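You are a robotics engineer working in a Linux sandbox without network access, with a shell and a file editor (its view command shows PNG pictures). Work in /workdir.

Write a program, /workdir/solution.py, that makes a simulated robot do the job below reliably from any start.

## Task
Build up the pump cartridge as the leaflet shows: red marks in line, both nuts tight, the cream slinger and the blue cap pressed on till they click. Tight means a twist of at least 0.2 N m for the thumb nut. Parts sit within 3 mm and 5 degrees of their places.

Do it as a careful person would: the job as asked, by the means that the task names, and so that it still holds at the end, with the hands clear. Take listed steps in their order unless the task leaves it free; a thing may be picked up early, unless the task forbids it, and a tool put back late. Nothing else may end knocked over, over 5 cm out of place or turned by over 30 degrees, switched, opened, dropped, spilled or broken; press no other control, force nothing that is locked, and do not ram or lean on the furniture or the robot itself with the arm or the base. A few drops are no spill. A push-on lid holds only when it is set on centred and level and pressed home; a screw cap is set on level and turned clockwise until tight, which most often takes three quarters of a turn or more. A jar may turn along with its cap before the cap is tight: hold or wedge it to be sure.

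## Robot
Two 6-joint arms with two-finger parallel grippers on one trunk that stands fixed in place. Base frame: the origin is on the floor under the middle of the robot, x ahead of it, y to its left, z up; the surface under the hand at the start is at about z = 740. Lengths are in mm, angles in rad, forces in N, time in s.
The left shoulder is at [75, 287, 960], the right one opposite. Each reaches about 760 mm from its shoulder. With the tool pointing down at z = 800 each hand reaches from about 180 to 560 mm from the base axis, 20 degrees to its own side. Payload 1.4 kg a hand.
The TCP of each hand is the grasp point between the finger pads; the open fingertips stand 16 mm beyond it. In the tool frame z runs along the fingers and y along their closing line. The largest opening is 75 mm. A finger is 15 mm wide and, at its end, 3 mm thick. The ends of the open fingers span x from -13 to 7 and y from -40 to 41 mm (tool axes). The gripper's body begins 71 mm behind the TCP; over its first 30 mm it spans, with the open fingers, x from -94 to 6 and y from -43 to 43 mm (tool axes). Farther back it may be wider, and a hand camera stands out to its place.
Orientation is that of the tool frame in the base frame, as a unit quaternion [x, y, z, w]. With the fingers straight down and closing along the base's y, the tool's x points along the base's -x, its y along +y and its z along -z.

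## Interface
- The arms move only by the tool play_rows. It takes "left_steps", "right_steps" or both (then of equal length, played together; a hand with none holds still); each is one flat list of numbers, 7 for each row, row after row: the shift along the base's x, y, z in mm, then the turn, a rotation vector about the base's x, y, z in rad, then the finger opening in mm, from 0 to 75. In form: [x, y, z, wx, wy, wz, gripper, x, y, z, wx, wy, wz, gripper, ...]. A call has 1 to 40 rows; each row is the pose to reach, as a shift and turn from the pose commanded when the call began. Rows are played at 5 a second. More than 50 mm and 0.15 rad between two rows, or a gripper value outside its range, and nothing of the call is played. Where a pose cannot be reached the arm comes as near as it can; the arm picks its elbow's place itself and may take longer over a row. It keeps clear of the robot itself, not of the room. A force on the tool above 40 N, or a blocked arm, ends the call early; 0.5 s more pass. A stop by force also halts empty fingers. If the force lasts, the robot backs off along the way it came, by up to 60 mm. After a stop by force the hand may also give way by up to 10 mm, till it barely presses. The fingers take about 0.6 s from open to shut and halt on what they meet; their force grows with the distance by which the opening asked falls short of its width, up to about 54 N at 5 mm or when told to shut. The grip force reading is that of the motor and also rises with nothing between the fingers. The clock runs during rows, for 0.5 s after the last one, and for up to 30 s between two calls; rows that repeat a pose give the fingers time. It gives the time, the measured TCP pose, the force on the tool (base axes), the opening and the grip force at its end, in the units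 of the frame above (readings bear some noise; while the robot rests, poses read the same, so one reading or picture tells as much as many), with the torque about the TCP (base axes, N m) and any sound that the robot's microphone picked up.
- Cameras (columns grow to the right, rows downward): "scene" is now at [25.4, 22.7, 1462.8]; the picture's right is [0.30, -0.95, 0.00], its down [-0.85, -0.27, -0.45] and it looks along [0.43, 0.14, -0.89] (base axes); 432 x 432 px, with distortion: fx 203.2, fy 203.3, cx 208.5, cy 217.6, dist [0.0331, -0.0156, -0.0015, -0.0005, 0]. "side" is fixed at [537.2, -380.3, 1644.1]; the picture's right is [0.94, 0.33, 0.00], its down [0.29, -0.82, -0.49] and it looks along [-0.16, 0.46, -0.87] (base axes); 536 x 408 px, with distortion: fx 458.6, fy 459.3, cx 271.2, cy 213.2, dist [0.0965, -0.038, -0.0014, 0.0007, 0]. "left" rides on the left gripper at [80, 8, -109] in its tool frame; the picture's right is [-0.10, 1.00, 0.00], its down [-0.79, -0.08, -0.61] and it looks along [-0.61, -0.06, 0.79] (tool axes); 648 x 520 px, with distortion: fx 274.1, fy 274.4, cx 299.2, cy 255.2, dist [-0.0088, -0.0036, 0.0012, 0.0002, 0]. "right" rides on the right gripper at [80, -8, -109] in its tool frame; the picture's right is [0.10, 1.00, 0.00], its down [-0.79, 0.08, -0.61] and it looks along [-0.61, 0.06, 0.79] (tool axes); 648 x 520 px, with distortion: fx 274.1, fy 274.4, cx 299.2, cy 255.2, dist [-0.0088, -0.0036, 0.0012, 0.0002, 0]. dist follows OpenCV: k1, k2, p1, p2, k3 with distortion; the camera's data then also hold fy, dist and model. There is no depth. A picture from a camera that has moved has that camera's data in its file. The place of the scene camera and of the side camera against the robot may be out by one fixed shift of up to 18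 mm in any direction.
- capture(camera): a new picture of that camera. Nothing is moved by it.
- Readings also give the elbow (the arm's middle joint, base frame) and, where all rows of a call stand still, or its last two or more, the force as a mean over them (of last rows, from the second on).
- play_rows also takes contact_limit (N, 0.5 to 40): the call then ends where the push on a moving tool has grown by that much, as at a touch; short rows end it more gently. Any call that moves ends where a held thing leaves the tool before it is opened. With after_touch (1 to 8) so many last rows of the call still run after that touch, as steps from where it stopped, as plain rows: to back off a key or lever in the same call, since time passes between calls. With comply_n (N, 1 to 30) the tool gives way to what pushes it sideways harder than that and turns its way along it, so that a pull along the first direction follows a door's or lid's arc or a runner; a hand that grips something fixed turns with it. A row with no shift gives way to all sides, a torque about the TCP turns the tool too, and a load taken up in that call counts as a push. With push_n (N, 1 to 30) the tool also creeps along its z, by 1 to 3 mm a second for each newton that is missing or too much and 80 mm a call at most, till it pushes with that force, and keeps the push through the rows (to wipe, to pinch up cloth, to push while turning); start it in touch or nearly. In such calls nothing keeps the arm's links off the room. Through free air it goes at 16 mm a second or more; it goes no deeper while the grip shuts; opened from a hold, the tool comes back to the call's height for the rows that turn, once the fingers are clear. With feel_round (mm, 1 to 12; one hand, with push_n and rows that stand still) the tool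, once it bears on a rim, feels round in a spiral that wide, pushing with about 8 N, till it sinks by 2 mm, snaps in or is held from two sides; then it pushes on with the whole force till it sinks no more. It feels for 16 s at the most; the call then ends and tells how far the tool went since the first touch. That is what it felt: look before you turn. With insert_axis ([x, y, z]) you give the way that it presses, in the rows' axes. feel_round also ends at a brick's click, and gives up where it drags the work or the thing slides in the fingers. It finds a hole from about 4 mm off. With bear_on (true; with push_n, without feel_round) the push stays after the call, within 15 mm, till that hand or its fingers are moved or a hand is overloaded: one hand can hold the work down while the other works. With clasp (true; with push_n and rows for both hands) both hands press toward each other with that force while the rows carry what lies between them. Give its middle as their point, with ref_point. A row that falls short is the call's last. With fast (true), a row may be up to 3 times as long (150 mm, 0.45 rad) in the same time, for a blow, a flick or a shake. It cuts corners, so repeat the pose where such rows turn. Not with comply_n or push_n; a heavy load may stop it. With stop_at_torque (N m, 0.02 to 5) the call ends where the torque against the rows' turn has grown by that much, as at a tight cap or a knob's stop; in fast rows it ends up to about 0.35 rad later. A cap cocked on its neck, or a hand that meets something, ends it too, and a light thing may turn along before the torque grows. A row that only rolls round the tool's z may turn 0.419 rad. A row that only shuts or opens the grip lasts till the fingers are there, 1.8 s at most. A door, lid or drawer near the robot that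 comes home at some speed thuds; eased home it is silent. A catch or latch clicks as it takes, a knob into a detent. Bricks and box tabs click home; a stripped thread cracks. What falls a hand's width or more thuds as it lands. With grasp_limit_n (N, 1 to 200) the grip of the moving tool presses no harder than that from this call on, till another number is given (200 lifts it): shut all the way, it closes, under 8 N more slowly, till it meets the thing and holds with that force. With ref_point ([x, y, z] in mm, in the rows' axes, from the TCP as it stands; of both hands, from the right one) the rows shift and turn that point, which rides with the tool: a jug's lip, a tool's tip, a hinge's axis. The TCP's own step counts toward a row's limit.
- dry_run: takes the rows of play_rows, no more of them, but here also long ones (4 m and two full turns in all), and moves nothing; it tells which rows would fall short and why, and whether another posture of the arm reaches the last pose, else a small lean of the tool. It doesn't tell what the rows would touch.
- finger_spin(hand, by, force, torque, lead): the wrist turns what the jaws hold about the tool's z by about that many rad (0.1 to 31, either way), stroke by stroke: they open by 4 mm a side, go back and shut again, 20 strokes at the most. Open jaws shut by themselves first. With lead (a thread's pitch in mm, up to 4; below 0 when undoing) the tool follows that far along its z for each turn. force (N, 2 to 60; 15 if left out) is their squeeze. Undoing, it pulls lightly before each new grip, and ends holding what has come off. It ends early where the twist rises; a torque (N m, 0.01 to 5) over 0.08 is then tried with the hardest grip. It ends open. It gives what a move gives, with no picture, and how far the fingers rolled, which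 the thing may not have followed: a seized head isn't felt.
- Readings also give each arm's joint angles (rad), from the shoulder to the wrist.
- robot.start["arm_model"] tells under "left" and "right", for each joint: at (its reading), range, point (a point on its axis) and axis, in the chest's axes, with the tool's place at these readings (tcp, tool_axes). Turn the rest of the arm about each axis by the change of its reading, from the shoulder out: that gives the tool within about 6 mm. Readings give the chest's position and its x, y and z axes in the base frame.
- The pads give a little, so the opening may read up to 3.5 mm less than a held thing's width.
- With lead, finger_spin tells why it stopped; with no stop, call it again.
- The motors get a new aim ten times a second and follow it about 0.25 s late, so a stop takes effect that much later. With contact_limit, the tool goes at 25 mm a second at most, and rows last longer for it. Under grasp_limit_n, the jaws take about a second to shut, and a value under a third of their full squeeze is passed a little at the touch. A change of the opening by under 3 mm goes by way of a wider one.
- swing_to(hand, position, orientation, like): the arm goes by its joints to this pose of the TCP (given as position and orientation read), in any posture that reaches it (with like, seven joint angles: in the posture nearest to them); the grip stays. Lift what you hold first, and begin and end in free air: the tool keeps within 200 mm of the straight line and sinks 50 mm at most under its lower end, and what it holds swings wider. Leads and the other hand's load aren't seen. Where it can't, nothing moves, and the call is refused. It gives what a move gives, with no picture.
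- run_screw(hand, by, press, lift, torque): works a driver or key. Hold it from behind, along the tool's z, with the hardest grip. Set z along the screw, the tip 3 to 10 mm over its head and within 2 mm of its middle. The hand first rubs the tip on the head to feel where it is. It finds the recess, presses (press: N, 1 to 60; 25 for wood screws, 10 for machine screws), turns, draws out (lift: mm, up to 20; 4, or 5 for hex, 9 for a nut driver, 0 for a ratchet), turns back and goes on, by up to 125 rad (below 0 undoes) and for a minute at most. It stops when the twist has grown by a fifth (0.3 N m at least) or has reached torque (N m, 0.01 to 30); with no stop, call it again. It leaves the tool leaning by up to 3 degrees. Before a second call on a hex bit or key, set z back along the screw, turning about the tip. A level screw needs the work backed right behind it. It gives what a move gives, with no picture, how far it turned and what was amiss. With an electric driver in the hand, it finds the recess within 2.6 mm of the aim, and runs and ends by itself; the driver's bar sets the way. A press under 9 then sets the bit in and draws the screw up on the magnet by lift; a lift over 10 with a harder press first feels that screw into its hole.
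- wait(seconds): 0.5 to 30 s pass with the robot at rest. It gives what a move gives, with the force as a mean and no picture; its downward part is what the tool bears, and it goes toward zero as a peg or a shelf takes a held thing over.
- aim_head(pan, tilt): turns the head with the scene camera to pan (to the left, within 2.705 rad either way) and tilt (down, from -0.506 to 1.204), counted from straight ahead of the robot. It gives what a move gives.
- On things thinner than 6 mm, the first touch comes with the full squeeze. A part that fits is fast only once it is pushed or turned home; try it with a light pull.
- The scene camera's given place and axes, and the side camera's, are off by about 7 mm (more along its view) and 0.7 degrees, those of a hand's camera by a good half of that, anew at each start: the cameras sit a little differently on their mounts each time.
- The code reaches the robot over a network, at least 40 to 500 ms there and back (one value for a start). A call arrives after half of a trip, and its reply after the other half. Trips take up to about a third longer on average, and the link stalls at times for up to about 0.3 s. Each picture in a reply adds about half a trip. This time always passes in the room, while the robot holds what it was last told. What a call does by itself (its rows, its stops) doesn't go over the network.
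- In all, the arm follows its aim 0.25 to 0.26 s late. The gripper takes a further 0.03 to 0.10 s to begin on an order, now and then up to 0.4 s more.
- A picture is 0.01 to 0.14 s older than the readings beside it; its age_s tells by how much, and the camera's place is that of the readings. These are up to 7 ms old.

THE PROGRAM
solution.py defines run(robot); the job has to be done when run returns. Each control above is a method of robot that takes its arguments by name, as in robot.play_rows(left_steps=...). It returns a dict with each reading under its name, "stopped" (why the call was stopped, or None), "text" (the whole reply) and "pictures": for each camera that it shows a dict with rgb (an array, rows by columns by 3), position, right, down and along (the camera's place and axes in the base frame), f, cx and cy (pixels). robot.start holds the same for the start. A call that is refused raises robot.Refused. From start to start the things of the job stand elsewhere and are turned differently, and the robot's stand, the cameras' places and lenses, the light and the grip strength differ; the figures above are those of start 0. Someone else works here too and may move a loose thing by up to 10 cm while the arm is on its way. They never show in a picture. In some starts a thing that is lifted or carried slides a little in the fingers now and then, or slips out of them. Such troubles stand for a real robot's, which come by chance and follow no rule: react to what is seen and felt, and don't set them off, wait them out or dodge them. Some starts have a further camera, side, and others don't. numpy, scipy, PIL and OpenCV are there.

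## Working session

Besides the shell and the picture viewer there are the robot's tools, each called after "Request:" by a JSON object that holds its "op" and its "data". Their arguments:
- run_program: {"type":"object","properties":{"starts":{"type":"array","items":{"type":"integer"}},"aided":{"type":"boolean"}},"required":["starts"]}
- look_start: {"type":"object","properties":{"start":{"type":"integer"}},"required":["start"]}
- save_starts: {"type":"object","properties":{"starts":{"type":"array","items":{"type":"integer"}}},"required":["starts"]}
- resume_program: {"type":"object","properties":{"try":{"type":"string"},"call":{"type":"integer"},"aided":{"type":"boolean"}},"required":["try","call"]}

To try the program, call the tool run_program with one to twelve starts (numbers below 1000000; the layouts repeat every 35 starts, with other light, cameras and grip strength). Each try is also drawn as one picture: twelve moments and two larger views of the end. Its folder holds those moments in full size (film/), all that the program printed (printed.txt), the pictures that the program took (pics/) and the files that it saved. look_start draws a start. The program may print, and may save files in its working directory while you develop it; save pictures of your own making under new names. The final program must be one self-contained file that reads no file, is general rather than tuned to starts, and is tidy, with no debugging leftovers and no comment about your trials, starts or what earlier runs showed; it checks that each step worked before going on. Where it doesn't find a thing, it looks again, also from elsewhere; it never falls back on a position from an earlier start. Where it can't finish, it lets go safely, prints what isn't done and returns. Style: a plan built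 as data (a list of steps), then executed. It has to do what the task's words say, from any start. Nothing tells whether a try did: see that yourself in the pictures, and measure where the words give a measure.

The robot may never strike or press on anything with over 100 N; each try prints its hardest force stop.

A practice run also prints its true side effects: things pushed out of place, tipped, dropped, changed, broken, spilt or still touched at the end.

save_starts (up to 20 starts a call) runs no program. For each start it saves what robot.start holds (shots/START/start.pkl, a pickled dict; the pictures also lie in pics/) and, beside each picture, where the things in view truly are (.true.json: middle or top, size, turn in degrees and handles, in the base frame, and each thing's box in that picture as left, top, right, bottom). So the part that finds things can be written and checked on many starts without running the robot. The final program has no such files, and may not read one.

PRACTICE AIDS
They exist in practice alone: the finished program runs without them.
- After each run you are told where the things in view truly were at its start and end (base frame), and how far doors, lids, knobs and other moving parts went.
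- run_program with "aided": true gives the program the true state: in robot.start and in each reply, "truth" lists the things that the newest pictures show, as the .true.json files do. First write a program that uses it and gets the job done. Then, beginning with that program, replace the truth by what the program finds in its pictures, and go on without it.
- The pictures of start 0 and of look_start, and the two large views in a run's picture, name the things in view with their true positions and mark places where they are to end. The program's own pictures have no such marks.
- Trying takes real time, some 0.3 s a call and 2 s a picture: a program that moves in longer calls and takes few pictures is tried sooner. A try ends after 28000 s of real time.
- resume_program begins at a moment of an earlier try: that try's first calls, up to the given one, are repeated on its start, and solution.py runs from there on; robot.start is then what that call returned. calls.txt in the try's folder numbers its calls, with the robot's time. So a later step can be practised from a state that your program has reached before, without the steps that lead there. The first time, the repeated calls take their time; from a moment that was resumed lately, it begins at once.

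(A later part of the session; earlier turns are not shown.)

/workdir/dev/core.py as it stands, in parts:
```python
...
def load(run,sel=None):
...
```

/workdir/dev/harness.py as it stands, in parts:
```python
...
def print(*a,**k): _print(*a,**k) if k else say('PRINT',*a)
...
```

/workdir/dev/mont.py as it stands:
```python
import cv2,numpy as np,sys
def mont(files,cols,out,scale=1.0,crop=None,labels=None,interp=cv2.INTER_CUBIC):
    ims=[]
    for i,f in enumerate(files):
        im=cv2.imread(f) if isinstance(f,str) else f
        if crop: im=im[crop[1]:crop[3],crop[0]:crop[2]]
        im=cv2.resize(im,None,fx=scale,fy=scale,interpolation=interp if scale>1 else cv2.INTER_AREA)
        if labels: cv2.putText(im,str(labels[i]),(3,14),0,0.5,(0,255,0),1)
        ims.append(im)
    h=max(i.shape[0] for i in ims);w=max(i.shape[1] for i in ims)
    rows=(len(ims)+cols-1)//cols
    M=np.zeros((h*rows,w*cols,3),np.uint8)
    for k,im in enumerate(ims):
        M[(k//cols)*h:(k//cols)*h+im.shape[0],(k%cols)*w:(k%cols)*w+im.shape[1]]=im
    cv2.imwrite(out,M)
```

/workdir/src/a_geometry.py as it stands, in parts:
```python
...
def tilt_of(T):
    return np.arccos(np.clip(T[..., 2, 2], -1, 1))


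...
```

View /workdir/v/a.png

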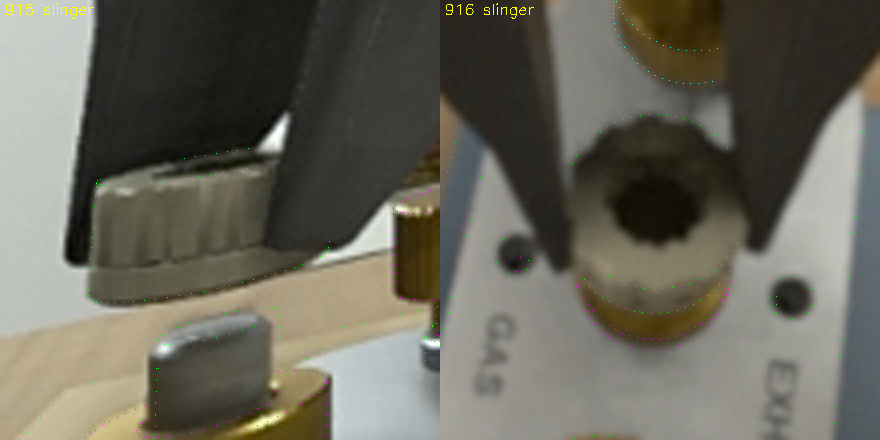

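```bash
cd /workdir; cat src/f_find.py src/j_survey.py
```

```text
# ---------------------------------------------------------------- finding things

CELL = 2.5
GRID = np.stack(np.meshgrid(np.arange(140, 960, CELL), np.arange(-640, 880, CELL), [TABLE], indexing="ij"), -1)[:, :, 0]


def widened(mask, by):
    return cv2.dilate(mask.astype(np.uint8), cv2.getStructuringElement(cv2.MORPH_ELLIPSE, (2 * by + 1,) * 2))


@lru_cache(24)
def tint(picture):
    """Each pixel's colour against that of the wood, which takes out the light and the camera's cast."""
    light = np.log(cv2.GaussianBlur(picture.rgb.astype(np.float32), (0, 0), 0.7) + 8)
    hue = light[..., :2] - light[..., 1:]
    warm = hue[::4, ::4][(hue[::4, ::4].sum(2) > 0.36) & (light[::4, ::4, 1] > 4)]
    hue -= np.median(warm, 0) if len(warm) > 500 else (0.21, 0.35)
    wood = (norm(hue, axis=2) < 0.09).astype(np.float32) + 1e-4
    ground = cv2.blur(light[..., 1] * wood, (61, 61)) / cv2.blur(wood, (61, 61))
    return np.clip(np.dstack([hue, light[..., 1] - ground]) * 64, -127, 127).round().astype(np.int8)


def likeness(tints, colour):
    return np.exp(-0.5 * (((tints / np.float32(64) - np.float32(colour[0])) / np.float32(colour[1])) ** 2).sum(-1))


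def from_above(pictures, height, value, bodies=(), unseen=0.0):
    """The mean of value(tints) over the pictures for each cell of the grid, at this height over the table."""
    total, weights = 0.02 * unseen, 0.02
    for picture in pictures:
        coarse = GRID[::4, ::4] + (1.5 * CELL, 1.5 * CELL, height)
        spread = np.dstack([picture.pixels(coarse), (300 / norm(coarse - picture.T[:3, 3], axis=2)) ** 3])
        spread = cv2.resize(spread.astype(np.float32), GRID.shape[1::-1])
        clear = np.float32(1) - (widened(picture.cover(picture.grippers), 8) | widened(picture.cover(bodies), 3))
        seen = cv2.remap(np.dstack([value(tint(picture)) * clear, clear]), spread[..., :2], None, cv2.INTER_LINEAR)
        total, weights = total + seen[..., 0] * spread[..., 2], weights + seen[..., 1] * spread[..., 2]
    return total / weights


def bench_outline(pictures):
    """The cells of the grid that lie on the wooden bench."""
    wood = from_above(pictures, 0, lambda tints: likeness(tints, WOOD)) > 0.55
    _, labels, stats, _ = cv2.connectedComponentsWithStats(1 - widened(~wood, 4))
    largest = labels == 1 + stats[1:, cv2.CC_STAT_AREA].argmax()
    hull = cv2.convexHull(cv2.findNonZero(largest.astype(np.uint8)))
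    return widened(cv2.fillConvexPoly(np.zeros(wood.shape, np.uint8), hull, 1), 4)


def pale_wood(tints):
    """Above zero on the trays' wood, below zero on the bench's."""
    return np.clip(tints @ np.float32([-0.4, 0.15, 0.05]), -1, 1) * likeness(tints, WOOD)


def spots(kind, pictures, bodies, area):
    """Patches of the kind's colour and size within an area, the clearest first, as poses of their middles."""
    length, width = (26, 26) if kind in ROTORS else np.maximum(kind.size[:2], 11)
    band = 15 if length > 50 else 8
    half = int((np.hypot(length, width) / 2 + band) / CELL) + 2
    cells = np.dstack(np.mgrid[-half:half + 1, -half:half + 1]) * CELL
    yaws = np.arange(-np.pi / 2, np.pi / 2, 12 / length) if length > 50 else [0]
    best, where = np.zeros(GRID.shape[:2]), np.zeros(GRID.shape[:2] + (2,))
    for height in (13,) if length > 120 else (9, 22, 35):
        value = pale_wood if kind.colour is WOOD else lambda tints: likeness(tints, kind.colour)
        seen = from_above(pictures, height, value, bodies)
        for yaw in yaws:
            outside = (np.abs(cells @ turn(Z, yaw)[:2, :2]) - (length / 2, width / 2)).max(2)
            inner, outer = (outside < 0) & (outside > -30), (outside > 0) & (outside < band)
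            score = cv2.filter2D(seen, -1, np.float32(inner / inner.sum() - outer / outer.sum())) * area
            where[score > best] = height, yaw
            best = np.maximum(best, score)
    while best.max() > 0.03:
        cell = np.unravel_index(best.argmax(), best.shape)
        yield flat(*GRID[cell][:2], TABLE + where[cell][0], where[cell][1])
        best[norm(GRID - GRID[cell], axis=2) < min(width + 5, 55)] = 0


def attitudes(kind, upright):
    """The ways a thing may stand, or else lean on an edge or lie fallen over."""
    if kind in (LEAFLET, PARTS_TRAY, PLATE_TRAY, STAND):
        return turn(Z, angles(1 if kind is LEAFLET else 2))
    if kind in PLATES:
        tilts, spins = [(16, 8)], np.add.outer(angles(2), (-0.25, 0, 0.25)).ravel()
    else:
        tilts = [(30, 10), (60, 12), (90, 20)] + [(120, 16), (150, 8), (180, 1)] * (not kind.reversible)
        spins = [0] if kind.alike == ROUND else angles(16)[:8:1 if upright else 2]
    return [turn(Z, way) @ turn(Y, tilt * DEG) @ turn(Z, spin - way * (tilt < 45))
            for tilt, count in ([(0, 1)] if upright else tilts) for way in angles(count) for spin in spins]


def best_views(pictures, centre, radius, bodies, count):
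    """Near views of a place from directions that differ."""
    ring = centre + np.c_[circle(min(radius, 60)), np.zeros(len(circle(min(radius, 60))))][::4]
    worth = {}
    for picture in pictures:
        free = picture.shows(picture.pixels(ring), 8)
        for shape, T in picture.grippers:
            free &= ~shape.hides(apply(inv(T), ring), apply(inv(T), picture.T[:3, 3]), 2)
        if free.mean() > 0.5:
            worth[picture] = free.mean() ** 2 / picture.distance(centre)
    views = []
    while worth and len(views) < count:
        views.append(View(max(worth, key=worth.get), centre, radius, bodies))
        way = unit(centre - views[-1].eye)
        worth = {p: w * min(0.4 + norm(unit(centre - p.T[:3, 3]) - way), 1) for p, w in worth.items()
                 if p is not views[-1].picture}
    return views


def gap_below(shape, T, bodies):
    """How far a shape floats above the table and the other bodies (below zero: sinks into them)."""
    points = apply(T, shape.cloud)
    return min(points[:, 2].min() - TABLE, *[other.distance(apply(inv(B), points), 20).min() for other, B in bodies], 20)


def floor_under(points, bodies):
    """The height of the table, or of the highest level body, under each point."""
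    floor = np.full(len(points), TABLE)
    for shape, T in bodies:
        local = apply(inv(T), points)
        for solid in shape.solids * int(tilt_of(T) < 0.1):
            local[:, 2] = solid.centre[2]
            floor = np.maximum(floor, np.where(solid.distance(local) < 0, T[2, 3] + solid.z1, 0))
    return floor


def near(bodies, centre, radius):
    return [(shape, T) for shape, T in bodies if norm(apply(T, shape.centre) - centre) < radius + shape.radius]


def redness(kind, T, pictures):
    """How much red the pictures show where a plate at T has its mark, in square pixels; below zero for none."""
    mark = apply(T, [[x, -30, z] for x in (-2, 0, 2) for z in np.array([0.3, 0.5, 0.7]) * kind.size[2]])
    total = 0.0
    for picture in pictures:
        eye, pixels = picture.T[:3, 3], picture.pixels(mark)
        hidden = any(shape.hides(apply(inv(G), mark), apply(inv(G), eye), 3).any() for shape, G in picture.grippers)
        if picture.shows(pixels).all() and not hidden:
            red = sample(cv2.dilate(np.float32(tint(picture)[..., 0]), np.ones((3, 3))), pixels[None])
            area = max(unit(mark[4] - eye) @ T[:3, 1] - 0.15, 0) * 8 * kind.size[2]
            total += (np.clip(red / 20, 0, 1).mean() - 0.4) * area * (picture.focal[0] / picture.distance(mark[4])) ** 2
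    return total


def mark_evidence(kind, T, pictures):
    """Above zero where a plate's red mark is on the side where T has it, below zero where it is on the other."""
    return redness(kind, T, pictures) - redness(kind, T @ turn(Z, np.pi), pictures)


@dataclass
class Finding:
    merit: float = -1.0
    kind: Kind = None
    T: np.ndarray = None


def recognise(guesses, prior, pictures, bodies, loose=True):
    """Which of the guesses (pairs of kind and pose) the pictures bear out best."""
    centre = np.mean([apply(T, kind.shape.centre) for kind, T in guesses], 0)
    radius, off = max(kind.shape.radius for kind, _ in guesses), 1.6 * np.sqrt(prior[0, 0])
    known = [body for body in bodies if body[0] not in (PLATE_TRAY.shape, PARTS_TRAY.shape)]
    views = best_views(pictures, centre, 1.1 * radius + off + 4, known if loose else bodies, 4)
    if not views:
        return Finding()
    reach = [off * view.picture.focal[0] / view.picture.distance(centre) for view in views]
    coloured = [likeness(tint(view.picture)[view.window], guesses[0][0].colour)
                * (1 - widened(view.picture.cover(known * loose + view.picture.grippers, view.corner, view.size), 2))
                for view in views]

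    def explained(shape, T):
        inside = sum((widened(view.picture.cover([(shape, T)], view.corner, view.size), 1) * colour).sum()
                     for view, colour in zip(views, coloured))
        return (inside + 1) / (sum(colour.sum() for colour in coloured) + 3)

    def rough(kind, T):
        shifts, agreed, seen = zip(*[view.slide(kind.shape, T, far) for view, far in zip(views[:2], reach)])
        moved = nudged(kind.shape, T, prior, views[:2], shifts)
        return sum(agreed) / (sum(seen) + 10) + 0.3 * explained(kind.shape, moved), T, moved

    findings = []
    for kind in dict.fromkeys(kind for kind, _ in guesses):
        for _, T, moved in sorted((rough(*guess) for guess in guesses if guess[0] is kind), key=lambda r: -r[0])[:6]:
            fit = align(kind.shape, T, prior, views, 3 + radius / 25, max(1.3 * np.mean(reach) / off, 1.5), moved)
            merit = fit.matched / (fit.seen + 10)
            if loose and radius < 80:
                merit += 0.3 * (explained(kind.shape, fit.T) - 1)
                merit -= 0.03 * max(abs(gap_below(kind.shape, fit.T, near(bodies, centre, radius))) - 3, 0)
            details = fit.holes / (fit.seen + 10) * radius / 25
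            if kind in MARKED:
                details += 0.04 * np.tanh(mark_evidence(kind, fit.T, pictures) / 20)
            findings.append((merit + details, Finding(merit, kind, fit.T)))
    return max(findings, key=lambda entry: entry[0])[1]


def identify(kinds, spot, pictures, bodies, off=6.0):
    """Which of some kinds of one colour lies at about this spot, and how."""
    def resting(kind, attitude):
        T = spot @ attitude @ pose(-kind.shape.centre)
        corners = apply(T, kind.shape.corners)
        floor = floor_under(corners, supports)
        levels = np.unique(np.r_[floor, floor_under(apply(spot, np.c_[circle(12), np.zeros(20)]), supports)].round())
        return [raised(T, (np.minimum(floor, level) - corners[:, 2]).max()) for level in levels]

    def best(upright, lean):
        guesses = [(kind, T) for kind in kinds for attitude in attitudes(kind, upright) for T in resting(kind, attitude)]
        prior = scatter((off, off, 1 if upright else off), (lean, lean, 12), pose(kinds[0].shape.centre))
        return recognise(guesses, prior, pictures, bodies)

    small = kinds[0].size[0] < 120
    supports = near(bodies, spot[:3, 3], 60) * int(small)
    standing = best(True, 0.7)
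    standing.merit += 0.06
    if standing.merit > (0.7 if kinds[0] in PLATES else 0.58) or not small:
        return standing
    return max(standing, best(False, 12), key=lambda finding: finding.merit)


# ---------------------------------------------------------------- taking stock of the bench

# Where the cameras go for a view of the whole bench: x, y, z, and the tool's yaw and pitch in degrees.
OUTLOOKS = {"left": [(260, 200, 1000, -60, 5), (230, 60, 1020, -25, -5), (330, 20, 1010, -15, 15),
                     (400, 150, 1010, -10, 15), (420, 330, 1010, 0, 15), (390, 480, 1010, 10, 15),
                     (335, 590, 1010, 32, 14), (230, 500, 1030, 10, -5), (220, 290, 1030, 0, -10)],
            "right": [(220, -290, 1030, 0, -10), (420, -290, 1010, 0, 15), (400, -150, 1010, 10, 15),
                      (330, -20, 1010, 15, 15), (230, -60, 1020, 25, -5), (260, -200, 1000, 60, 5)]}
LOOSE_PARTS = [PLATES, ROTORS, [NUT, NUT, BUSH], [SLINGER], [CAP], [VALVE], [SHORT_VANE] * 2,
               [LONG_VANE] * 2, [WASHER] * 2, [PIN] * 2]
FIXTURES = [STAND, LEAFLET, PARTS_TRAY, PLATE_TRAY]


def sweep(world):
    """Pictures of the whole bench from both hands."""
    pictures = []
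    for arm in world.arms:
        world.other(arm).withdraw()
        for x, y, z, yaw, pitch in OUTLOOKS[arm.name] * (arm.held is None):
            T = flat(x, y, z, yaw * DEG) @ turn(Y, -pitch * DEG) @ DOWN @ pose(-arm.chain.mount[:3, 3])
            arm.travel(arm.chain.inverse(T), 2)
            pictures.append(arm.look())
            sight_fixtures(world, pictures[-1], np.array([x + 120, y, TABLE]))
    world.right.withdraw()
    return pictures


def calibrate(world, pictures):
    """Learn the arms' errors afresh from the fingertips and the fixtures that the pictures show."""
    now = [(arm.q, arm.opening) for arm in world.arms]
    world.P[:] = 0
    world.P[:len(world.doubt), :len(world.doubt)] = world.doubt
    for thing in world.things:
        thing.reset(flat(*thing.T[:2, 3], TABLE, yaw_of(thing.T)), scatter((10, 10, 0.1), (0.02, 0.02, 2)))
    if world.things:
        pictures = sorted(pictures, key=lambda picture: picture.distance(world.stand.centre))
    for k, picture in enumerate(pictures):
        for arm, posture in zip(world.arms, picture.postures):
            arm.moved(*posture)
        arm = picture.arm
        arm.slacken(0)
        if sum(earlier.arm is arm for earlier in pictures[:k]) < 3:
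            world.sight(picture, arm, arm, Fingertips(arm.opening))
        for thing in world.things:
            world.sight(picture, arm, thing, thing.shape, 0.45 if thing.kind is STAND else 0.3)
    for arm, posture in zip(world.arms, now):
        arm.moved(*posture)


def find_fixture(world, kind, pictures, area):
    """The pictures don't agree yet, so the stand is sought in single ones."""
    best = Finding()
    known = [thing.body for thing in world.things if thing.kind.colour is not WOOD]
    for spot in islice(spots(kind, pictures, known, area), 4):
        singles = [[view.picture] for view in best_views(pictures, spot[:3, 3], 100, [], 3)]
        for some in singles if kind is STAND else [pictures]:
            best = max(best, identify([kind], spot, some, world.bodies(), 15), key=lambda finding: finding.merit)
            if best.merit > (0.62 if kind is STAND else 0.4):
                return best
    return best


def ring(centre, diameter):
    return centre + turn(Z, angles(8))[:, :3, 0] * diameter / 2


def by_nearness(world, point):
    """The arms that hold nothing, the one nearer to the point first."""
    return sorted((arm for arm in world.arms if not arm.held), key=lambda arm: norm(arm.chain.points[0] - point))


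def sight_fixtures(world, picture, point):
    for thing in world.things:
        if thing.kind in (STAND, PARTS_TRAY, PLATE_TRAY) and norm(thing.centre - point) < thing.shape.radius + 70:
            world.sight(picture, picture.arm, thing, thing.shape)


def close_looks(world, point, diameter, elevations=(75, 40, 40)):
    """Pictures of a place from near by and from several sides."""
    pictures = []
    for arm in by_nearness(world, point):
        world.other(arm).make_room(point)
        for elevation in elevations[len(pictures):]:
            picture = arm.look_at(ring(point, diameter + 15), elevation, floor=TABLE + 75,
                                  taken=[taken.T[:3, 3] for taken in pictures])
            if picture:
                sight_fixtures(world, picture, point)
                pictures.append(picture)
        if len(pictures) == len(elevations):
            break
    return pictures


def is_plain(finding, pictures):
    """Whether a finding leaves no doubt of what the thing is and which way round it lies."""
    if finding.merit < 0.45 or tilt_of(finding.T) > 0.1:
        return False
    return finding.kind not in MARKED or mark_evidence(finding.kind, finding.T, pictures) > 15


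def find_loose(world, kinds, pictures, area=True, least=0.18):
    """Add those of some kinds of one colour that the world model lacks and the pictures show."""
    missing = list(kinds)
    for thing in world.things:
        if thing.kind in missing:
            missing.remove(thing.kind)
    known = [thing.body for thing in world.things if thing.kind.colour is not WOOD]
    doubtful = []

    def accept(finding):
        gap = gap_below(finding.kind.shape, finding.T, world.bodies())
        if finding.kind in missing and gap > -4:
            missing.remove(finding.kind)
            world.add(finding.kind, raised(finding.T, -min(gap, 3)), scatter(3, 3)).merit = finding.merit

    for spot in islice(spots(kinds[0], pictures, known, world.bench * area), len(missing) + 3 if missing else 0):
        point, sought = spot[:3, 3], list(dict.fromkeys(missing))
        if any(thing.shape.hull.distance(apply(inv(thing.T), [point])) < 3 for thing in world.things if thing.kind in kinds):
            continue
        finding = identify(sought, spot, pictures, world.bodies())
        if not is_plain(finding, pictures):
            close = close_looks(world, point, kinds[0].size[0])
            for spot in islice(spots(kinds[0], close, known, within(point, 50)), 1 if close else 0):
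                closer = identify(sought, spot, close, world.bodies(), 8)
                finding = closer if closer.merit > min(finding.merit, 0.6) - 0.2 else finding
        if finding.merit > 0.35:
            accept(finding)
        elif finding.merit > least:
            doubtful.append(finding)
        if not missing:
            return
    for finding in sorted(doubtful, key=lambda finding: -finding.merit):
        accept(finding)


def find_fixtures(world, pictures):
    world.things.clear()
    calibrate(world, pictures)
    for kind in FIXTURES:
        area = bench_outline(pictures)
        for thing in world.things:
            area &= norm(GRID - thing.centre, axis=2) > 150
        finding = find_fixture(world, kind, pictures, area)
        if finding.merit < 0.25:
            raise Trouble(f"the {kind.name} is not to be seen")
        world.add(kind, finding.T, scatter(2, 2)).merit = finding.merit
        if kind in (STAND, FIXTURES[-1]):
            calibrate(world, pictures)
    stand = world.stand
    either_way = [(STAND, T) for T in stand.T @ turn(Z, angles(2))]
    if recognise(either_way, scatter(1, 0.5), pictures, []).T[:3, 0] @ stand.T[:3, 0] < 0:
        stand.reframe(turn(Z, np.pi))
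    world.bench = bench_outline(pictures)
    outline = GRID[world.bench > 0][:, :2].astype(np.float32)
    square = turn(Z, wrap(cv2.minAreaRect(outline)[2] * DEG, np.pi / 2))
    world.wall = square @ pose((0, (outline @ square[:2, 1]).min() + 5, 0))


def find_parts(world, pictures):
    tray, = world.all(PARTS_TRAY)
    for kind, nests in NESTS.items():
        for T in tray.T @ nests:
            if len(world.all(kind)) < 2 and all(norm(thing.T[:3, 3] - T[:3, 3]) > 15 for thing in world.all(kind)):
                finding = recognise([(kind, T)], scatter((1.5, 1.5, 0.5), 1), pictures, world.bodies(), False)
                if finding.merit > 0.3:
                    world.add(kind, finding.T, scatter(2, 2)).merit = finding.merit
    for kinds in LOOSE_PARTS:
        find_loose(world, kinds, pictures)


def within(point, radius):
    return norm(GRID[..., :2] - point[:2], axis=2) < radius


def seek_stand(world):
    """Find the stand again after it has moved a little."""
    stand = world.stand
    pictures = close_looks(world, stand.T[:3, 3], 240, (70, 50))
    for spot in islice(spots(STAND, pictures, [], within(stand.centre, 140)), 1 if pictures else 0):
        finding = identify([STAND], spot, pictures, [], 10)
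        if finding.merit > 0.3:
            yaw = yaw_of(stand.T) + wrap(yaw_of(finding.T) - yaw_of(stand.T), np.pi)
            stand.reset(flat(*finding.T[:2, 3], TABLE, yaw), scatter((3, 3, 0.1), (0.02, 0.02, 1.5)))
            world.sight(pictures[-1], pictures[-1].arm, stand, stand.shape)


def seek(world, kind, point):
    """Look for a part round the place where it was last, in ever wider circles."""
    kinds, = [kinds for kinds in LOOSE_PARTS if kind in kinds]
    point, count = np.r_[point[:2], TABLE + 15], len(world.all(kind))
    for diameter in kind.size[0] + np.array([60, 220]):
        pictures = close_looks(world, point, diameter, (75, 50, 50))
        if pictures:
            find_loose(world, kinds, pictures, within(point, diameter / 2 + 20), 0.3)
        if len(world.all(kind)) > count:
            return
```

```bash
cd /workdir; cat > dev/t31.py <<'E'
import sys;sys.path.insert(0,'/workdir/dev')
from core import *
import glob,re
names={'washer':'clamp washer','red valve':'exhaust valve','blue cap':'gas ballast cap','slinger':'oil slinger','stand':'cartridge stand'}
for d in sorted(glob.glob(f'/workdir/runs/{sys.argv[1]}*')):
    ck=sorted(glob.glob(d+'/ck_*.pkl'))[0];f,n=pickle.load(open(ck,'rb'));tr={}
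    for p in sorted(glob.glob(d+'/d/*.pkl')):
        if int(p[-8:-4])<=n:
            for t in pickle.load(open(p,'rb'))[4] or []: tr[t['name'],round(t['centre'][0]/8),round(t['centre'][1]/8)]=t
    out=[]
    for th in f.world.things:
        c=[t for t in tr.values() if t['name']==names.get(th.kind.name,th.kind.name)]
        if th.kind in (LEAFLET,PLATE_TRAY,PARTS_TRAY): continue
        if not c: out.append(f'{th.kind.name}?');continue
        t=min(c,key=lambda t:norm(t['centre']-th.centre));e=norm(t['centre']-th.centre);tl=tilt_of(th.T)/DEG
        if e>8 or abs(tl-t['tilt'])>10 and not(th.kind.reversible and abs(180-tl-t['tilt'])<10) or th.kind is SLINGER or (t['tilt']>20): out.append(f"{th.kind.name} e={e:.0f} tilt {tl:.0f}/{t['tilt']} z={t['centre'][2]-740:.0f}")
    print(d[-3:],len(f.world.things),'; '.join(out))
E
python dev/t31.py 028
```

```text
129 24 middle plate e=9 tilt 1/0 z=20; thin stator ring e=9 tilt 0/0 z=23; tall rotor e=7 tilt 32/32 z=24; short rotor e=9 tilt 0/0 z=22; thumb nut e=4 tilt 180/180 z=9; thumb nut e=4 tilt 180/180 z=9; slinger e=6 tilt 0/0 z=6; red valve e=2 tilt 93/90 z=7
130 22 long vane e=12 tilt 0/0 z=20; long vane e=12 tilt 0/0 z=20; dowel pin e=11 tilt 1/0 z=19; washer e=13 tilt 0/0 z=24; washer e=15 tilt 1/0 z=24; tall rotor e=9 tilt 0/0 z=26; thumb nut e=17 tilt 1/0 z=9; thumb nut e=17 tilt 179/180 z=9; slinger e=11 tilt 91/90 z=12; blue cap e=18 tilt 0/0 z=12; red valve e=9 tilt 1/0 z=10; short vane e=15 tilt 0/0 z=8; short vane e=8 tilt 1/0 z=8
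131 24 thumb nut e=371 tilt 1/180 z=9; thumb nut e=3 tilt 0/180 z=9; slinger?; blue cap?
132 23 thumb nut?; thumb nut?; slinger?; blue cap?; red valve?
133 24 slinger?; blue cap?
134 24 thumb nut?; thumb nut?; slinger?; blue cap?; red valve?
135 24 stand e=12 tilt 0/0 z=54; dowel pin e=8 tilt 0/0 z=19; dowel pin e=9 tilt 0/0 z=19; washer e=9 tilt 0/0 z=24; washer e=10 tilt 1/0 z=24; middle plate e=16 tilt 0/0 z=20; end cover e=12 tilt 0/0 z=21; thin stator ring e=17 tilt 15/15 z=21; tall rotor e=22 tilt 0/0 z=26; short rotor e=20 tilt 0/0 z=22; thumb nut e=16 tilt 1/0 z=9; bearing bush e=13 tilt 0/0 z=8; thumb nut e=9 tilt 0/0 z=9; slinger?; blue cap?; red valve e=8 tilt 0/0 z=10; short vane e=20 tilt 0/0 z=8
136 23 stand e=14 tilt 0/0 z=54; long vane e=13 tilt 0/0 z=20; long vane e=12 tilt 0/0 z=20; washer e=10 tilt 1/0 z=24; washer e=9 tilt 0/0 z=24; middle plate e=16 tilt 1/0 z=5; end cover e=17 tilt 0/0 z=6; thick stator ring e=18 tilt 0/0 z=26; thin stator ring e=17 tilt 0/0 z=23; short rotor e=17 tilt 0/0 z=22; tall rotor e=13 tilt 30/32 z=24; thumb nut e=305 tilt 1/90 z=12; bearing bush e=12 tilt 0/0 z=8; thumb nut e=12 tilt 89/90 z=12; slinger?; blue cap?; red valve e=16 tilt 0/0 z=10; short vane e=15 tilt 0/0 z=8; short vane e=16 tilt 1/0 z=8; dowel pin e=240 tilt 30/0 z=19
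137 24 long vane e=10 tilt 1/0 z=20; long vane e=11 tilt 1/0 z=20; dowel pin e=11 tilt 1/0 z=19; washer e=12 tilt 0/0 z=24; washer e=13 tilt 1/0 z=24; middle plate e=9 tilt 0/0 z=20; end cover e=12 tilt 0/0 z=21; thin stator ring e=7 tilt 23/23 z=22; tall rotor e=9 tilt 0/0 z=26; short rotor e=15 tilt 35/37 z=30; bearing bush e=17 tilt 0/0 z=8; thumb nut e=10 tilt 0/0 z=9; thumb nut e=12 tilt 88/90 z=12; slinger e=9 tilt 0/0 z=6; blue cap e=13 tilt 0/0 z=12; short vane e=9 tilt 90/90 z=6; dowel pin e=439 tilt 24/0 z=19
138 24 washer e=8 tilt 1/0 z=24; thin stator ring e=9 tilt 11/12 z=18; thumb nut e=10 tilt 90/90 z=12; slinger e=7 tilt 1/180 z=6; short vane e=8 tilt 0/0 z=8; short vane e=8 tilt 1/0 z=8; washer e=11 tilt 0/0 z=24
139 24 stand e=10 tilt 0/0 z=54; middle plate e=15 tilt 0/0 z=5; end cover e=8 tilt 0/0 z=6; thick stator ring e=12 tilt 0/0 z=26; thin stator ring e=16 tilt 0/0 z=8; tall rotor e=12 tilt 0/0 z=26; short rotor e=12 tilt 0/0 z=37; thumb nut e=11 tilt 0/0 z=9; slinger e=9 tilt 0/0 z=6; short vane e=13 tilt 0/0 z=8; short vane e=13 tilt 0/0 z=8
140 24 long vane e=8 tilt 0/0 z=20; washer e=9 tilt 1/0 z=24; washer e=9 tilt 0/0 z=24; tall rotor e=8 tilt 0/0 z=26; slinger e=9 tilt 0/0 z=6
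```

```bash
cd /workdir; for s in 130 137; do echo "== $s"; dev/lg 028_start$s 0 143 "identify" | sed -E 's/identify \[([-0-9]+)[.0-9]* ([-0-9]+)[.0-9]* [0-9.]+\]/\1,\2/; s/\[[0-9.]+s\]//; s/tilt /t/' | tr '\n' ';'; echo; done; W=130 dev/lg 028_start139 100 165 "seek|choose|close_on|see . dow|PRINT"
```

```text
== 130
 33 280,165 stand 0.71 t1 ; 33 680,177 leaflet 0.37 t0 ; 33 477,840 leaflet 0.08 t0 ; 33 772,325 leaflet 0.24 t1 ; 33 670,232 leaflet 0.29 t2 ; 33 375,-130 parts tray 0.67 t1 ; 33 375,455 plate tray 0.52 t0 ; 33 485,170 end cover 0.65 t1 ; 33 445,625 middle plate 0.58 t9 ; 39 437,625 middle plate 0.18 t2 ; 39 290,575 thin stator ring 0.74 t0 ; 45 290,575 thin stator ring 0.53 t1 ; 45 252,302 thick stator ring 0.70 t0 ; 45 957,-17 end cover 0.03 t17 ; 51 947,30 end cover -0.11 t1 ; 51 957,-295 end cover -0.02 t0 ; 57 957,-307 end cover -0.02 t2 ; 57 957,505 end cover -0.03 t2 ; 63 957,547 end cover -0.03 t1 ; 63 420,77 tall rotor 0.58 t0 ; 63 957,307 short rotor -0.24 t0 ; 65 955,282 short rotor -0.12 t0 ; 65 495,422 short rotor 0.64 t0 ; 65 365,-280 thumb nut 0.37 t0 ; 71 365,-287 thumb nut 0.40 t1 ; 71 537,-280 thumb nut 0.41 t177 ; 77 537,-282 thumb nut 0.24 t179 ; 77 385,165 bearing bush 0.60 t0 ; 77 512,-262 thumb nut -0.00 t0 ; 83 540,-280 thumb nut 0.41 t179 ; 83 222,10 slinger 0.58 t91 ; 89 220,10 slinger 0.36 t87 ; 89 630,-210 blue cap 0.71 t0 ; 89 280,25 red valve 0.50 t9 ; 95 287,22 red valve 0.50 t1 ; 95 525,-160 short vane 0.48 t0 ; 95 507,100 short vane 0.33 t0 ; 101 510,135 short vane 0.08 t0 ; 101 245,227 short vane 0.26 t90 ; 107 505,-152 short vane 0.09 t0 ; 113 537,-155 short vane 0.26 t0 ; 113 487,90 short vane -0.06 t0 ; 119 510,97 short vane 0.62 t1 ; 119 167,275 dowel pin 0.02 t94 ; 125 215,277 dowel pin -0.20 t58 ; 125 940,-62 dowel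 pin -0.14 t0 ; 131 927,-57 dowel pin -0.17 t0 ; 131 912,-75 dowel pin -0.15 t29 ; 137 917,-85 dowel pin -0.17 t0 ; 137 155,-372 dowel pin -0.05 t59 ; 143 140,-402 dowel pin -0.18 t0 ;
== 137
 33 427,242 stand 0.80 t2 ; 33 707,192 leaflet 0.65 t0 ; 33 445,-80 parts tray 0.61 t1 ; 33 432,522 plate tray 0.50 t0 ; 33 405,620 middle plate 0.82 t0 ; 33 527,500 end cover 0.73 t1 ; 39 530,497 end cover 0.74 t0 ; 39 312,445 thick stator ring 0.71 t0 ; 39 277,567 thin stator ring 0.57 t23 ; 45 280,572 thin stator ring 0.25 t23 ; 45 565,602 short rotor 0.17 t0 ; 51 570,602 short rotor 0.24 t35 ; 51 545,307 tall rotor 0.60 t0 ; 51 377,877 short rotor -0.03 t1 ; 57 425,875 short rotor -0.13 t1 ; 57 415,877 short rotor -0.09 t0 ; 63 395,877 short rotor -0.12 t1 ; 63 665,877 short rotor -0.09 t31 ; 69 620,877 short rotor -0.09 t0 ; 69 242,-157 thumb nut 0.39 t0 ; 75 242,-157 thumb nut 0.28 t0 ; 75 280,-90 thumb nut 0.26 t97 ; 81 277,-92 thumb nut 0.25 t88 ; 81 640,-152 bearing bush 0.32 t0 ; 87 615,-127 thumb nut -0.15 t118 ; 87 612,-140 thumb nut 0.01 t0 ; 93 630,-145 bearing bush 0.55 t0 ; 93 297,7 slinger 0.72 t0 ; 93 595,105 blue cap 0.76 t0 ; 93 290,120 red valve 0.51 t1 ; 93 252,230 short vane 0.38 t0 ; 99 250,232 short vane 0.60 t1 ; 99 330,80 short vane 0.37 t0 ; 105 327,85 short vane 0.45 t90 ; 105 637,392 dowel pin 0.19 t24 ; 111 672,397 dowel pin -0.01 t2 ; 111 672,402 dowel pin -0.07 t34 ; 117 685,405 dowel pin -0.02 t82 ; 117 350,877 dowel pin -0.04 t0 ; 123 307,877 dowel pin -0.09 t90 ; 123 300,877 dowel pin -0.06 t69 ; 129 315,847 dowel pin -0.20 t0 ;
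 106 choose_grip dowel pin at [399 -139 746] cost 0.66 left w=6.0 lean=22 [2.2s]
 110 see l dowel pin q=0.25 n=80 d=194 [0 0 0 0 0 0]
 110 PRINT trying again: the dowel pin is not where it was
 153 seek dowel pin [(array([418., 100., 775]), 0), (array([395., -140., 768]), 1)] true [([422.0, 93.0, 775.0], -22.0, 0), ([396.
 153 choose_grip dowel pin at [396 -140 755] cost 0.65 left w=6.0 lean=8 [2.0s]
 157 see l dowel pin q=0.44 n=117 d=195 [1.8 0.4 -1.1 -0.2 3.4 0]
 159 see l dowel pin q=0.27 n=150 d=161 [0 0 0 0 0 0]
 162 close_on TROUBLE the fingers shut to 0.0 mm and missed the dowel pin
 162 PRINT trying again: the fingers shut to 0.0 mm and missed the dowel pin
```

```bash
cd /workdir; cat src/k_handle.py; export W=120; dev/lg 028_start129 619 625 "choose|see . th|close_on";  dev/lg 028_start133 291 298 "choose|see . mid|close_on"
```

```text
# ---------------------------------------------------------------- taking, passing on and putting down

def held_grip(arm):
    """The grip that the arm has on what it holds."""
    sound = any(width == arm.width and cost < MAKESHIFT for _, width, _, cost in arm.held.kind.pinches)
    return Grips(inv(arm.held.local)[None], *np.array([[arm.width], [arm.width], [0.0 if sound else np.inf]]))


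def sighted(world, picture, thing):
    least = 0.18 if thing.kind.colour is BROWN else 0.38 if thing.kind in PLATES else 0.28
    return picture is not None and world.sight(picture, picture.arm, thing, thing.shape, least).quality >= least


def may_have_slid(thing, shift, angle):
    """Allow for a held thing having slid along the pads and swung between them."""
    thing.loosen(scatter((shift, 0.15, shift), (0.7, angle, 0.7), inv(thing.local) @ pose(PAD)))


def sight_held(arm, picture):
    """Find the held thing in the fingers, where it may have slid a little, or more if the picture says so."""
    world, thing = arm.world, arm.held
    may_have_slid(thing, 1.2, 4)
    plain, doubt = world.sight(picture, picture.arm, thing, thing.shape, np.inf).quality, world.P.copy()
    may_have_slid(thing, 4, 12)
    if world.sight(picture, picture.arm, thing, thing.shape, np.inf).quality < plain + 0.12:
        world.P = doubt
    return sighted(world, picture, thing)


def reach_for(arm, thing, grip):
    """Bring the open fingers round a thing, looking at it twice on the way."""
    world = arm.world

    def tool(back):
        return thing.T @ grip.G @ pose(-back * Z)

    arm.settle(arm.way_to(arm.inverse(tool(STANDOFF)), grip.opening), grip.opening)
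    standing = thing.parent is None and abs(thing.T[2, 2]) > 0.995
    if thing.parent is None:
        thing.loosen(scatter(2.5, 3, pose(thing.shape.centre)))
    if standing and thing.kind not in (STAND, *NESTS):
        foot = apply(thing.T, thing.shape.corners)[:, 2].min()
        world.rest(thing, thing.T[2, 3] - foot + (TABLE if foot < TABLE + 7.5 else TABLE + 15))
    for back in (18, 0):
        picture = arm.look()
        sight_fixtures(world, picture, thing.centre)
        if not sighted(world, picture, thing) and back:
            if thing.parent is None:
                world.lose(thing)
            raise Trouble(f"the {thing.kind.name} is not where it was")
        arm.settle(arm.straight(tool(back + 16), tool(back), pace=12))


def close_on(arm, thing, grip):
    """Shut the fingers, make sure that the thing is between them, and reckon where it now sits."""
    before = inv(arm.T) @ thing.T
    arm.play([arm.goal] * 6, 0)
    width = arm.opening
    if not max(grip.width - 4, 1.2) < width < grip.width + 2.5:
        arm.grip(grip.opening)
        if thing.parent is None:
            arm.world.lose(thing)
        raise Trouble(f"the fingers shut to {width} mm and missed the {thing.kind.name}")
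    off = untwist(pose(-PAD) @ before @ grip.G @ pose(PAD)) * (1, 0, 1, 0, 1, 0)
    thing.reset(pose(PAD) @ twist(off) @ pose(-PAD) @ inv(grip.G), scatter(0.15, 0.5), arm)
    may_have_slid(thing, 0.7, 2)
    arm.held, arm.width = thing, grip.width


def pick(arm, thing, grip):
    reach_for(arm, thing, grip)
    close_on(arm, thing, grip)
    arm.line(raised(arm.forward(arm.goal), 30), pace=8)


def let_go(arm, opening, parent=None):
    """Take the strain out of the arm and open the fingers."""
    thing, arm.held = arm.held, None
    thing.attach(parent)
    arm.push = np.zeros(6)
    arm.play([arm.q] * 2)
    arm.grip(opening)


def pass_on(giver, plan):
    """Hand the held thing to the other arm."""
    world, thing = giver.world, giver.held
    taker = world.other(giver)
    giver.settle(giver.way_to(plan.q))
    sight_held(giver, giver.look())
    reach_for(taker, thing, plan.grip)
    close_on(taker, thing, plan.grip)
    giver.held = None
    giver.grip(giver.width + 8)
    giver.line(giver.forward(giver.goal) @ pose(-STANDOFF * Z), pace=12)
    taker.line(taker.forward(taker.goal) @ pose(-STANDOFF / 2 * Z))


def on_bench(world, points):
    cells = np.round((points[..., :2] - GRID[0, 0, :2]) / CELL).astype(int).clip(0, np.array(GRID.shape[:2]) - 1)
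    return world.bench[cells[..., 0], cells[..., 1]].all(-1)


def reach_of(arm, points):
    return norm((points - arm.chain.points[0])[..., :2], axis=-1)


def resting_places(arm, taker, keep_free=()):
    """Poses of the tool that put the held thing on a free place in the taker's reach: upright, or else as it hangs."""
    world, thing = arm.world, arm.held
    shape, grip, (tray,) = thing.shape, held_grip(arm), world.all(PLATE_TRAY)
    places = RANDOM.uniform((180, -450, TABLE), (600, 620, TABLE), (5000, 3))
    on_tray = np.all(np.abs(apply(inv(tray.T), places)[:, :2]) < tray.kind.size[:2] / 2 - shape.radius - 8, axis=1)
    on_tray &= norm(places - apply(tray.T, TRAY_SLOT), axis=1) > 25
    gap = np.min([other.hull.distance(apply(inv(T), places + (8 + 15 * on_tray[:, None]) * Z))
                  + 99 * on_tray * (other is tray.shape) for other, T in [*world.obstacles(), *keep_free]], 0) - shape.radius
    places[:, 2] += 15 * on_tray
    worth = np.minimum(gap, 45) - sum(np.maximum(np.abs(reach_of(hand, places) - 340) - 80, 0) / 3 for hand in (arm, taker))
    worth[~on_bench(world, ring(places[:, None], 2 * shape.radius + 40)) | (gap < 3)] = -np.inf
    chosen = []
    while len(chosen) < 25 and np.isfinite(worth).any():
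        chosen.append(pose(places[worth.argmax()]))
        worth[norm(places - chosen[-1][:3, 3], axis=1) < 40] = -np.inf
    for attitude in (pose(), DOWN @ pose(R=thing.local[:3, :3])):
        lying = attitude @ pose(-shape.centre)
        lying = raised(lying, -apply(lying, shape.corners)[:, 2].min())
        ways = Grips(turn(Z, angles(24)) @ lying @ grip.G, *np.repeat([grip.width, grip.width, [0]], 24, axis=1))
        for place in chosen:
            yield from place @ RANDOM.permutation(placing(arm, ways, thing, place, 0, 60).best(24).G)[:4]


def set_down(arm, tool):
    """Put the held thing down. If it is not upright it may roll over, so it has to be looked for."""
    thing, sure = arm.held, len(held_grip(arm).best())
    arm.settle(arm.way_to(arm.inverse(raised(tool, 60))))
    arm.settle(arm.straight(raised(tool, 6)))
    arm.line(raised(tool, -4), pace=3)
    let_go(arm, arm.width + 14)
    arm.line(raised(tool, 60), pace=15)
    if tilt_of(thing.T) > 0.15 or not sure:
        arm.world.lose(thing)


def plan_slide(world):
    """The shift that brings the stand into easy reach of the arms, and the parts that lie in its way."""
    stand, shifts = world.stand, np.array(list(product(range(-260, 1, 10), range(-150, 151, 10), [0])))
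    nearer, farther = np.sort([reach_of(arm, stand.T[:3, 3] + shifts) for arm in world.arms], axis=0)
    cost = np.maximum(nearer - 425, 0) / 15 + np.maximum(farther - 480, 0) / 80 + norm(shifts, axis=1) / 300
    touched = {}
    for thing in world.things[1:]:
        points, ways = apply(inv(stand.T) @ thing.T, thing.shape.cloud)[:, :2], (shifts @ stand.T[:3, :2])[:, None]
        gaps = np.array([(np.abs(points - share * ways) - STAND.size[:2] / 2).max(2).min(1) for share in np.arange(9) / 8])
        touched[thing] = gaps.min(0) < np.minimum(gaps[0] - 0.5, 22)
        cost[touched[thing]] += np.inf if thing.kind in FIXTURES else 1.5
    return shifts[cost.argmin()], [thing for thing in touched if touched[thing][cost.argmin()]]


def cheapest(options):
    """Of some entries that begin with a set of grips: the best grip of all, with the rest of its entry."""
    grips, *rest = min(options, key=lambda option: option[0].cost.min())
    if not len(grips.best()):
        raise Trouble("no hand can get at it")
    return grips.best()[0], *rest


def slide_stand(world, shift):
    """Slide the stand by its block or, a short way at a time as it may swing round, by a stud."""
    stand = world.stand
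    options = [(picking(arm, stand, stand.T), arm) for arm in world.arms]
    for grips, arm in options:
        grips.cost += picking(arm, stand, shifted(stand.T, shift)).cost
    grip, arm = cheapest(options)
    if grip.width < 10:
        shift = unit(shift) * min(norm(shift), 70)
    reach_for(arm, stand, grip)
    close_on(arm, stand, grip)
    try:
        arm.push = np.r_[12 * unit(shift), 0, 0, 0]
        arm.line(shifted(arm.forward(arm.goal), shift), pace=7)
    finally:
        let_go(arm, grip.opening)
        stand.reset(flat(*stand.T[:2, 3], TABLE, yaw_of(stand.T)), scatter((4, 4, 0.1), (0.02, 0.02, 4)))
        world.lose(stand)
    arm.line(arm.T @ pose(-STANDOFF * Z), pace=12)
 620 see r thumb nut q=0.52 n=200 d=186 [0.3 -0.3 -0.2 0 0 -0.2]
 622 see r thumb nut q=0.55 n=201 d=162 [0.4 0.1 -0.2 0 0 -0.4]
 625 close_on TROUBLE the fingers shut to 22.5 mm and missed the thumb nut
 291 choose_grip middle plate at [415 693 740] cost 28.08 left w=47.5 lean=15 
 293 see l middle plate q=0.78 n=547 d=198 [2.2 -0.5 -1 0 0 -0.6]
 295 see l middle plate q=0.75 n=556 d=173 [-0.1 -0.1 -0.4 -0.1 0 0]
 298 close_on TROUBLE the fingers shut to 42.0 mm and missed the middle plate
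```

```bash
cd /workdir; cat dev/t24.py; ls shots | tr '\n' ' '; ls shots/3 shots/3/pics; python -c "
import json;d=json.load(open('shots/3/pics/000_scene.true.json'));print(len(d),d[2] if isinstance(d,list) else list(d.items())[:2])"; cat dev/core.py | head -60
```

```text
from core import *
for r in range(105,129):
    w,P=pickle.load(open(f'sv{r}.pkl','rb'))
    for t in w.things[4:]:
        c=min(picking(a,t,t.T).cost.min() for a in w.arms)
        if c>3: print(r%35,t.kind.name,t.centre.round(),round(tilt_of(t.T)/DEG),round(min(reach_of(a,t.centre) for a in w.arms)),round(c,1))
0 1 10 11 12 13 14 15 16 17 18 19 2 20 21 22 23 24 25 26 27 28 29 3 30 31 32 33 34 35 36 4 5 6 7 70 8 9 shots/3:
pics
start.pkl

shots/3/pics:
000_left.json
000_left.png
000_left.true.json
000_right.json
000_right.png
000_right.true.json
000_scene.json
000_scene.png
000_scene.true.json
000_side.json
000_side.png
000_side.true.json
2 [('time_s', 0.0), ('things', [{'name': 'cartridge stand', 'centre': [561.0, 158.0, 794.0], 'size': [150.0, 110.0, 108.0], 'yaw': -72.0, 'tilt': 0, 'foot_top_z': [740.0, 847.0], 'box': [190, 194, 228, 224]}, {'name': 'thick stator ring', 'centre': [328.0, 357.0, 763.0], 'size': [104.0, 60.0, 22.0], 'yaw': -173.0, 'tilt': 14, 'foot_top_z': [738.0, 788.0], 'box': [126, 235, 149, 265]}, {'name': 'middle plate', 'centre': [637.0, 591.0, 754.0], 'size': [104.0, 60.0, 10.0], 'yaw': 111.0, 'tilt': 18, 'foot_top_z': [740.0, 768.0], 'box': [113, 173, 131, 183]}, {'name': 'thin stator ring', 'centre': [410.0, 207.0, 748.0], 'size': [104.0, 60.0, 16.0], 'yaw': 134.0, 'tilt': 0, 'foot_top_z': [740.0, 756.0], 'box': [171, 229, 200, 252]}, {'name': 'end cover', 'centre': [342.0, 523.0, 761.0], 'size': [104.0, 60.0, 12.0], 'yaw': -178.0, 'tilt': 0, 'foot_top_z': [755.0, 767.0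], 'box': [83, 223, 110, 250]}, {'name': 'tall rotor', 'centre': [686.0, 453.0, 766.0], 'size': [41.0, 42.0, 52.0], 'yaw': -153.0, 'tilt': 0, 'foot_top_z': [740.0, 792.0]}, {'name': 'short rotor', 'centre': [371.0, 606.0, 777.0], 'size': [41.0, 42.0, 44.0], 'yaw': -179.0, 'tilt': 0, 'foot_top_z': [755.0, 799.0], 'box': [74, 218, 87, 231]}, {'name': 'long vane', 'centre': [381.0, -40.0, 760.0], 'size': [13.0, 4.0, 21.0], 'yaw': -90.0, 'tilt': 0, 'foot_top_z': [749.0, 770.0]}, {'name': 'short vane', 'centre': [685.0, -11.0, 748.0], 'size': [13.0, 4.0, 15.0], 'yaw': 99.0, 'tilt': 0, 'foot_top_z': [740.0, 755.0]}, {'name': 'dowel pin', 'centre': [446.0, -40.0, 759.0], 'size': [6.0, 6.0, 26.0], 'yaw': -90.0, 'tilt': 0, 'foot_top_z': [746.0, 772.0]}, {'name': 'clamp washer', 'centre': [446.0, -150.0, 764.0], 'size': [18.0, 18.0, 4.0], 'yaw': -90.0, 'tilt': 0, 'foot_top_z': [762.0, 766.0], 'box': [283, 248, 289, 253]}, {'name': 'long vane', 'centre': [381.0, -95.0, 760.0], 'size': [13.0, 4.0, 21.0], 'yaw': -90.0, 'tilt': 0, 'foot_top_z': [749.0, 770.0]}, {'name': 'short vane', 'centre': [338.0, 74.0, 748.0], 'size': [13.0, 4.0, 15.0], 'yaw': 178.0, 'tilt': 0, 'foot_top_z': [740.0, 755.0]}, {'name': 'dowel pin', 'centre': [446.0, -95.0, 759.0], 'size': [6.0, 6.0, 26.0], 'yaw': -90.0, 'tilt': 0, 'foot_top_z': [746.0, 772.0]}, {'name': 'clamp washer', 'centre': [446.0, -205.0, 764.0], 'size': [18.0, 18.0, 4.0], 'yaw': -90.0, 'tilt': 0, 'foot_top_z': [762.0, 766.0]}, {'name': 'bearing bush', 'centre': [347.0, 113.0, 748.0], 'size': [24.0, 24.0, 17.0], 'yaw': -149.0, 'tilt': 0, 'foot_top_z': [740.0, 757.0], 'box': [203, 257, 209, 265]}])]
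"""dev: loads the src modules into one namespace"""
import os;os.environ['OPENBLAS_NUM_THREADS']='1'
import glob,pickle,sys,time
for _f in sorted(glob.glob('/workdir/src/[a-y]_*.py')): exec(compile(open(_f).read(),_f,'exec'))
np.set_printoptions(suppress=True,linewidth=200,precision=2)
from mont import mont
def load(run,sel=None):
    import lib1
    L=pickle.load(open(f'/workdir/runs/{run}/log.pkl','rb'));out=[]
    for n,_,m in L:
        if n=='snap' and m['cam'] in lib1.K and (sel is None or sel(m)):
            p=Picture(dict(m,rgb=cv2.imread(f'/workdir/runs/{run}/'+m['file'])[...,::-1]));p.h=m['cam'];p.name=m['file'];p.truth=m['truth']
            p.state={h:(lib1.K[h].qmeas(m['state'],h),m['state'][h+'_opening']) for h in lib1.K};out.append(p)
    np.set_printoptions(suppress=True,linewidth=200,precision=2)
    return out
def goto(w,p):
    for a in w.arms: a.moved(*p.state[a.name])
    a=getattr(w,p.h);w.place(p,a);return a
def draw(p,bodies,scale=2,centre=None,box=None,flip=True,gamma=.8,dots=True):
    c0=np.zeros(2,int);sz=p.size
    if centre is not None:
        sz=np.array([box,box]);c0=np.clip(p.pixels(np.array(centre,float))-box/2,0,p.size-box).astype(int)
    im=(255*(p.rgb[c0[1]:c0[1]+sz[1],c0[0]:c0[0]+sz[0],::-1]/255)**gamma).astype('uint8')
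    im=cv2.resize(im,None,fx=scale,fy=scale,interpolation=cv2.INTER_CUBIC)
    for k,(s,T) in enumerate(bodies):
        v=View(p,apply(T,s.centre),s.radius,[b for j,b in enumerate(bodies) if j!=k]);o=v.outline(s,T)
        for u in (o[0]+v.corner-c0+.5)*scale-.5: cv2.circle(im,tuple(int(a) for a in np.round(u)),0 if scale<5 else 1,[(0,255,0),(255,255,0),(255,0,255)][k%3],-1)
    return im[::-1,::-1].copy() if flip else im
def ortho(P,z,xr,yr,s=1.,best=False):
    G=np.stack(np.meshgrid(np.arange(xr[1],xr[0],-s),np.arange(yr[1],yr[0],-s),[z],indexing='ij'),-1)[:,:,0];S=0;W=1e-20
    for p in P:
        u=p.pixels(G);m=cv2.dilate(p.cover(p.grippers),np.ones((15,15)))
        w=p.shows(u)*(sample(m,u)==0)*(300/norm(G-p.T[:3,3],axis=-1))**(6 if not best else 30);S=S+sample(p.rgb,u,cv2.INTER_CUBIC)*w[...,None];W=W+w
    return (S/W[...,None]).astype('uint8')[...,::-1].copy()
from scipy.spatial import cKDTree
def shapefit(items,make,th,prior,iters=4,play=1.,sd=3.,reach=4,name=''):
    """items: list of [pictures,T,bodies]"""
    th=np.array(th,float);n=len(th);th0=th.copy()
    for it in range(iters):
        H=np.eye(n)/np.array(sd)**2;g=H@(th0-th);Q=[];R=[]
        for item in items:
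            P,T=item[:2];mk=(lambda t:make(t,*item[3:]));m0=mk(th);ms=[mk(th+.05*e) for e in np.eye(n)]
            V=[View(p,apply(T,m0.centre),m0.radius+10,item[2]) for p in P]
            f=align(m0,T,prior,V,reach if it<2 else 2,play);item[1]=T=f.T;Q.append(f.quality);rows=[]
            if f.quality<.3: continue
            for k,v in enumerate(V):
                px,nn,ln,gr,mo=v.outline(m0,T)
                if len(px)<5: continue
                wd=(reach/2.5 if it<2 else .8);pl,st=v.steps(px,nn,reach);tr=st/(1+(pl/wd)**2)**2;b=np.arange(len(px)),tr.argmax(1);o=px+nn*pl[b][:,None]
                def res(m):
                    a=v.outline(m,T);d,i=cKDTree(np.c_[a[0],a[3]*100,a[1]*8]).query(np.c_[px,gr*100,nn*8]);return ((px-a[0][i])*unit(a[1][i]+nn)).sum(1)
                A=np.array([-res(m)/.05 for m in ms]).T;w=tr[b]*np.minimum(ln/3,1)*(np.abs(A).max(1)<5)/.16
                S=np.zeros((len(px),2*len(V)));S[:,2*k:2*k+2]=nn;rows.append((A,np.c_[mo,S],w,pl[b]))
            A,Jm,w,r=map(np.concatenate,zip(*rows));K=np.diag(np.r_[np.zeros(6),np.full(2*len(V),play**-2)]);K[:6,:6]=np.linalg.inv(prior)
            Hp=np.linalg.inv(Jm.T@(Jm*w[:,None])+K);C=A.T@(Jm*w[:,None])
            H+=A.T@(A*w[:,None])-C@Hp@C.T;g+=A.T@(w*r)-C@Hp@(Jm.T@(w*r))
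        th=th+np.linalg.solve(H,g)*1.2
    print(name,th.round(2),'sd',np.sqrt(np.diag(np.linalg.inv(H))).round(2),'q',np.mean(Q).round(2),np.min(Q).round(2),len(Q))
    return th
import copyreg
```

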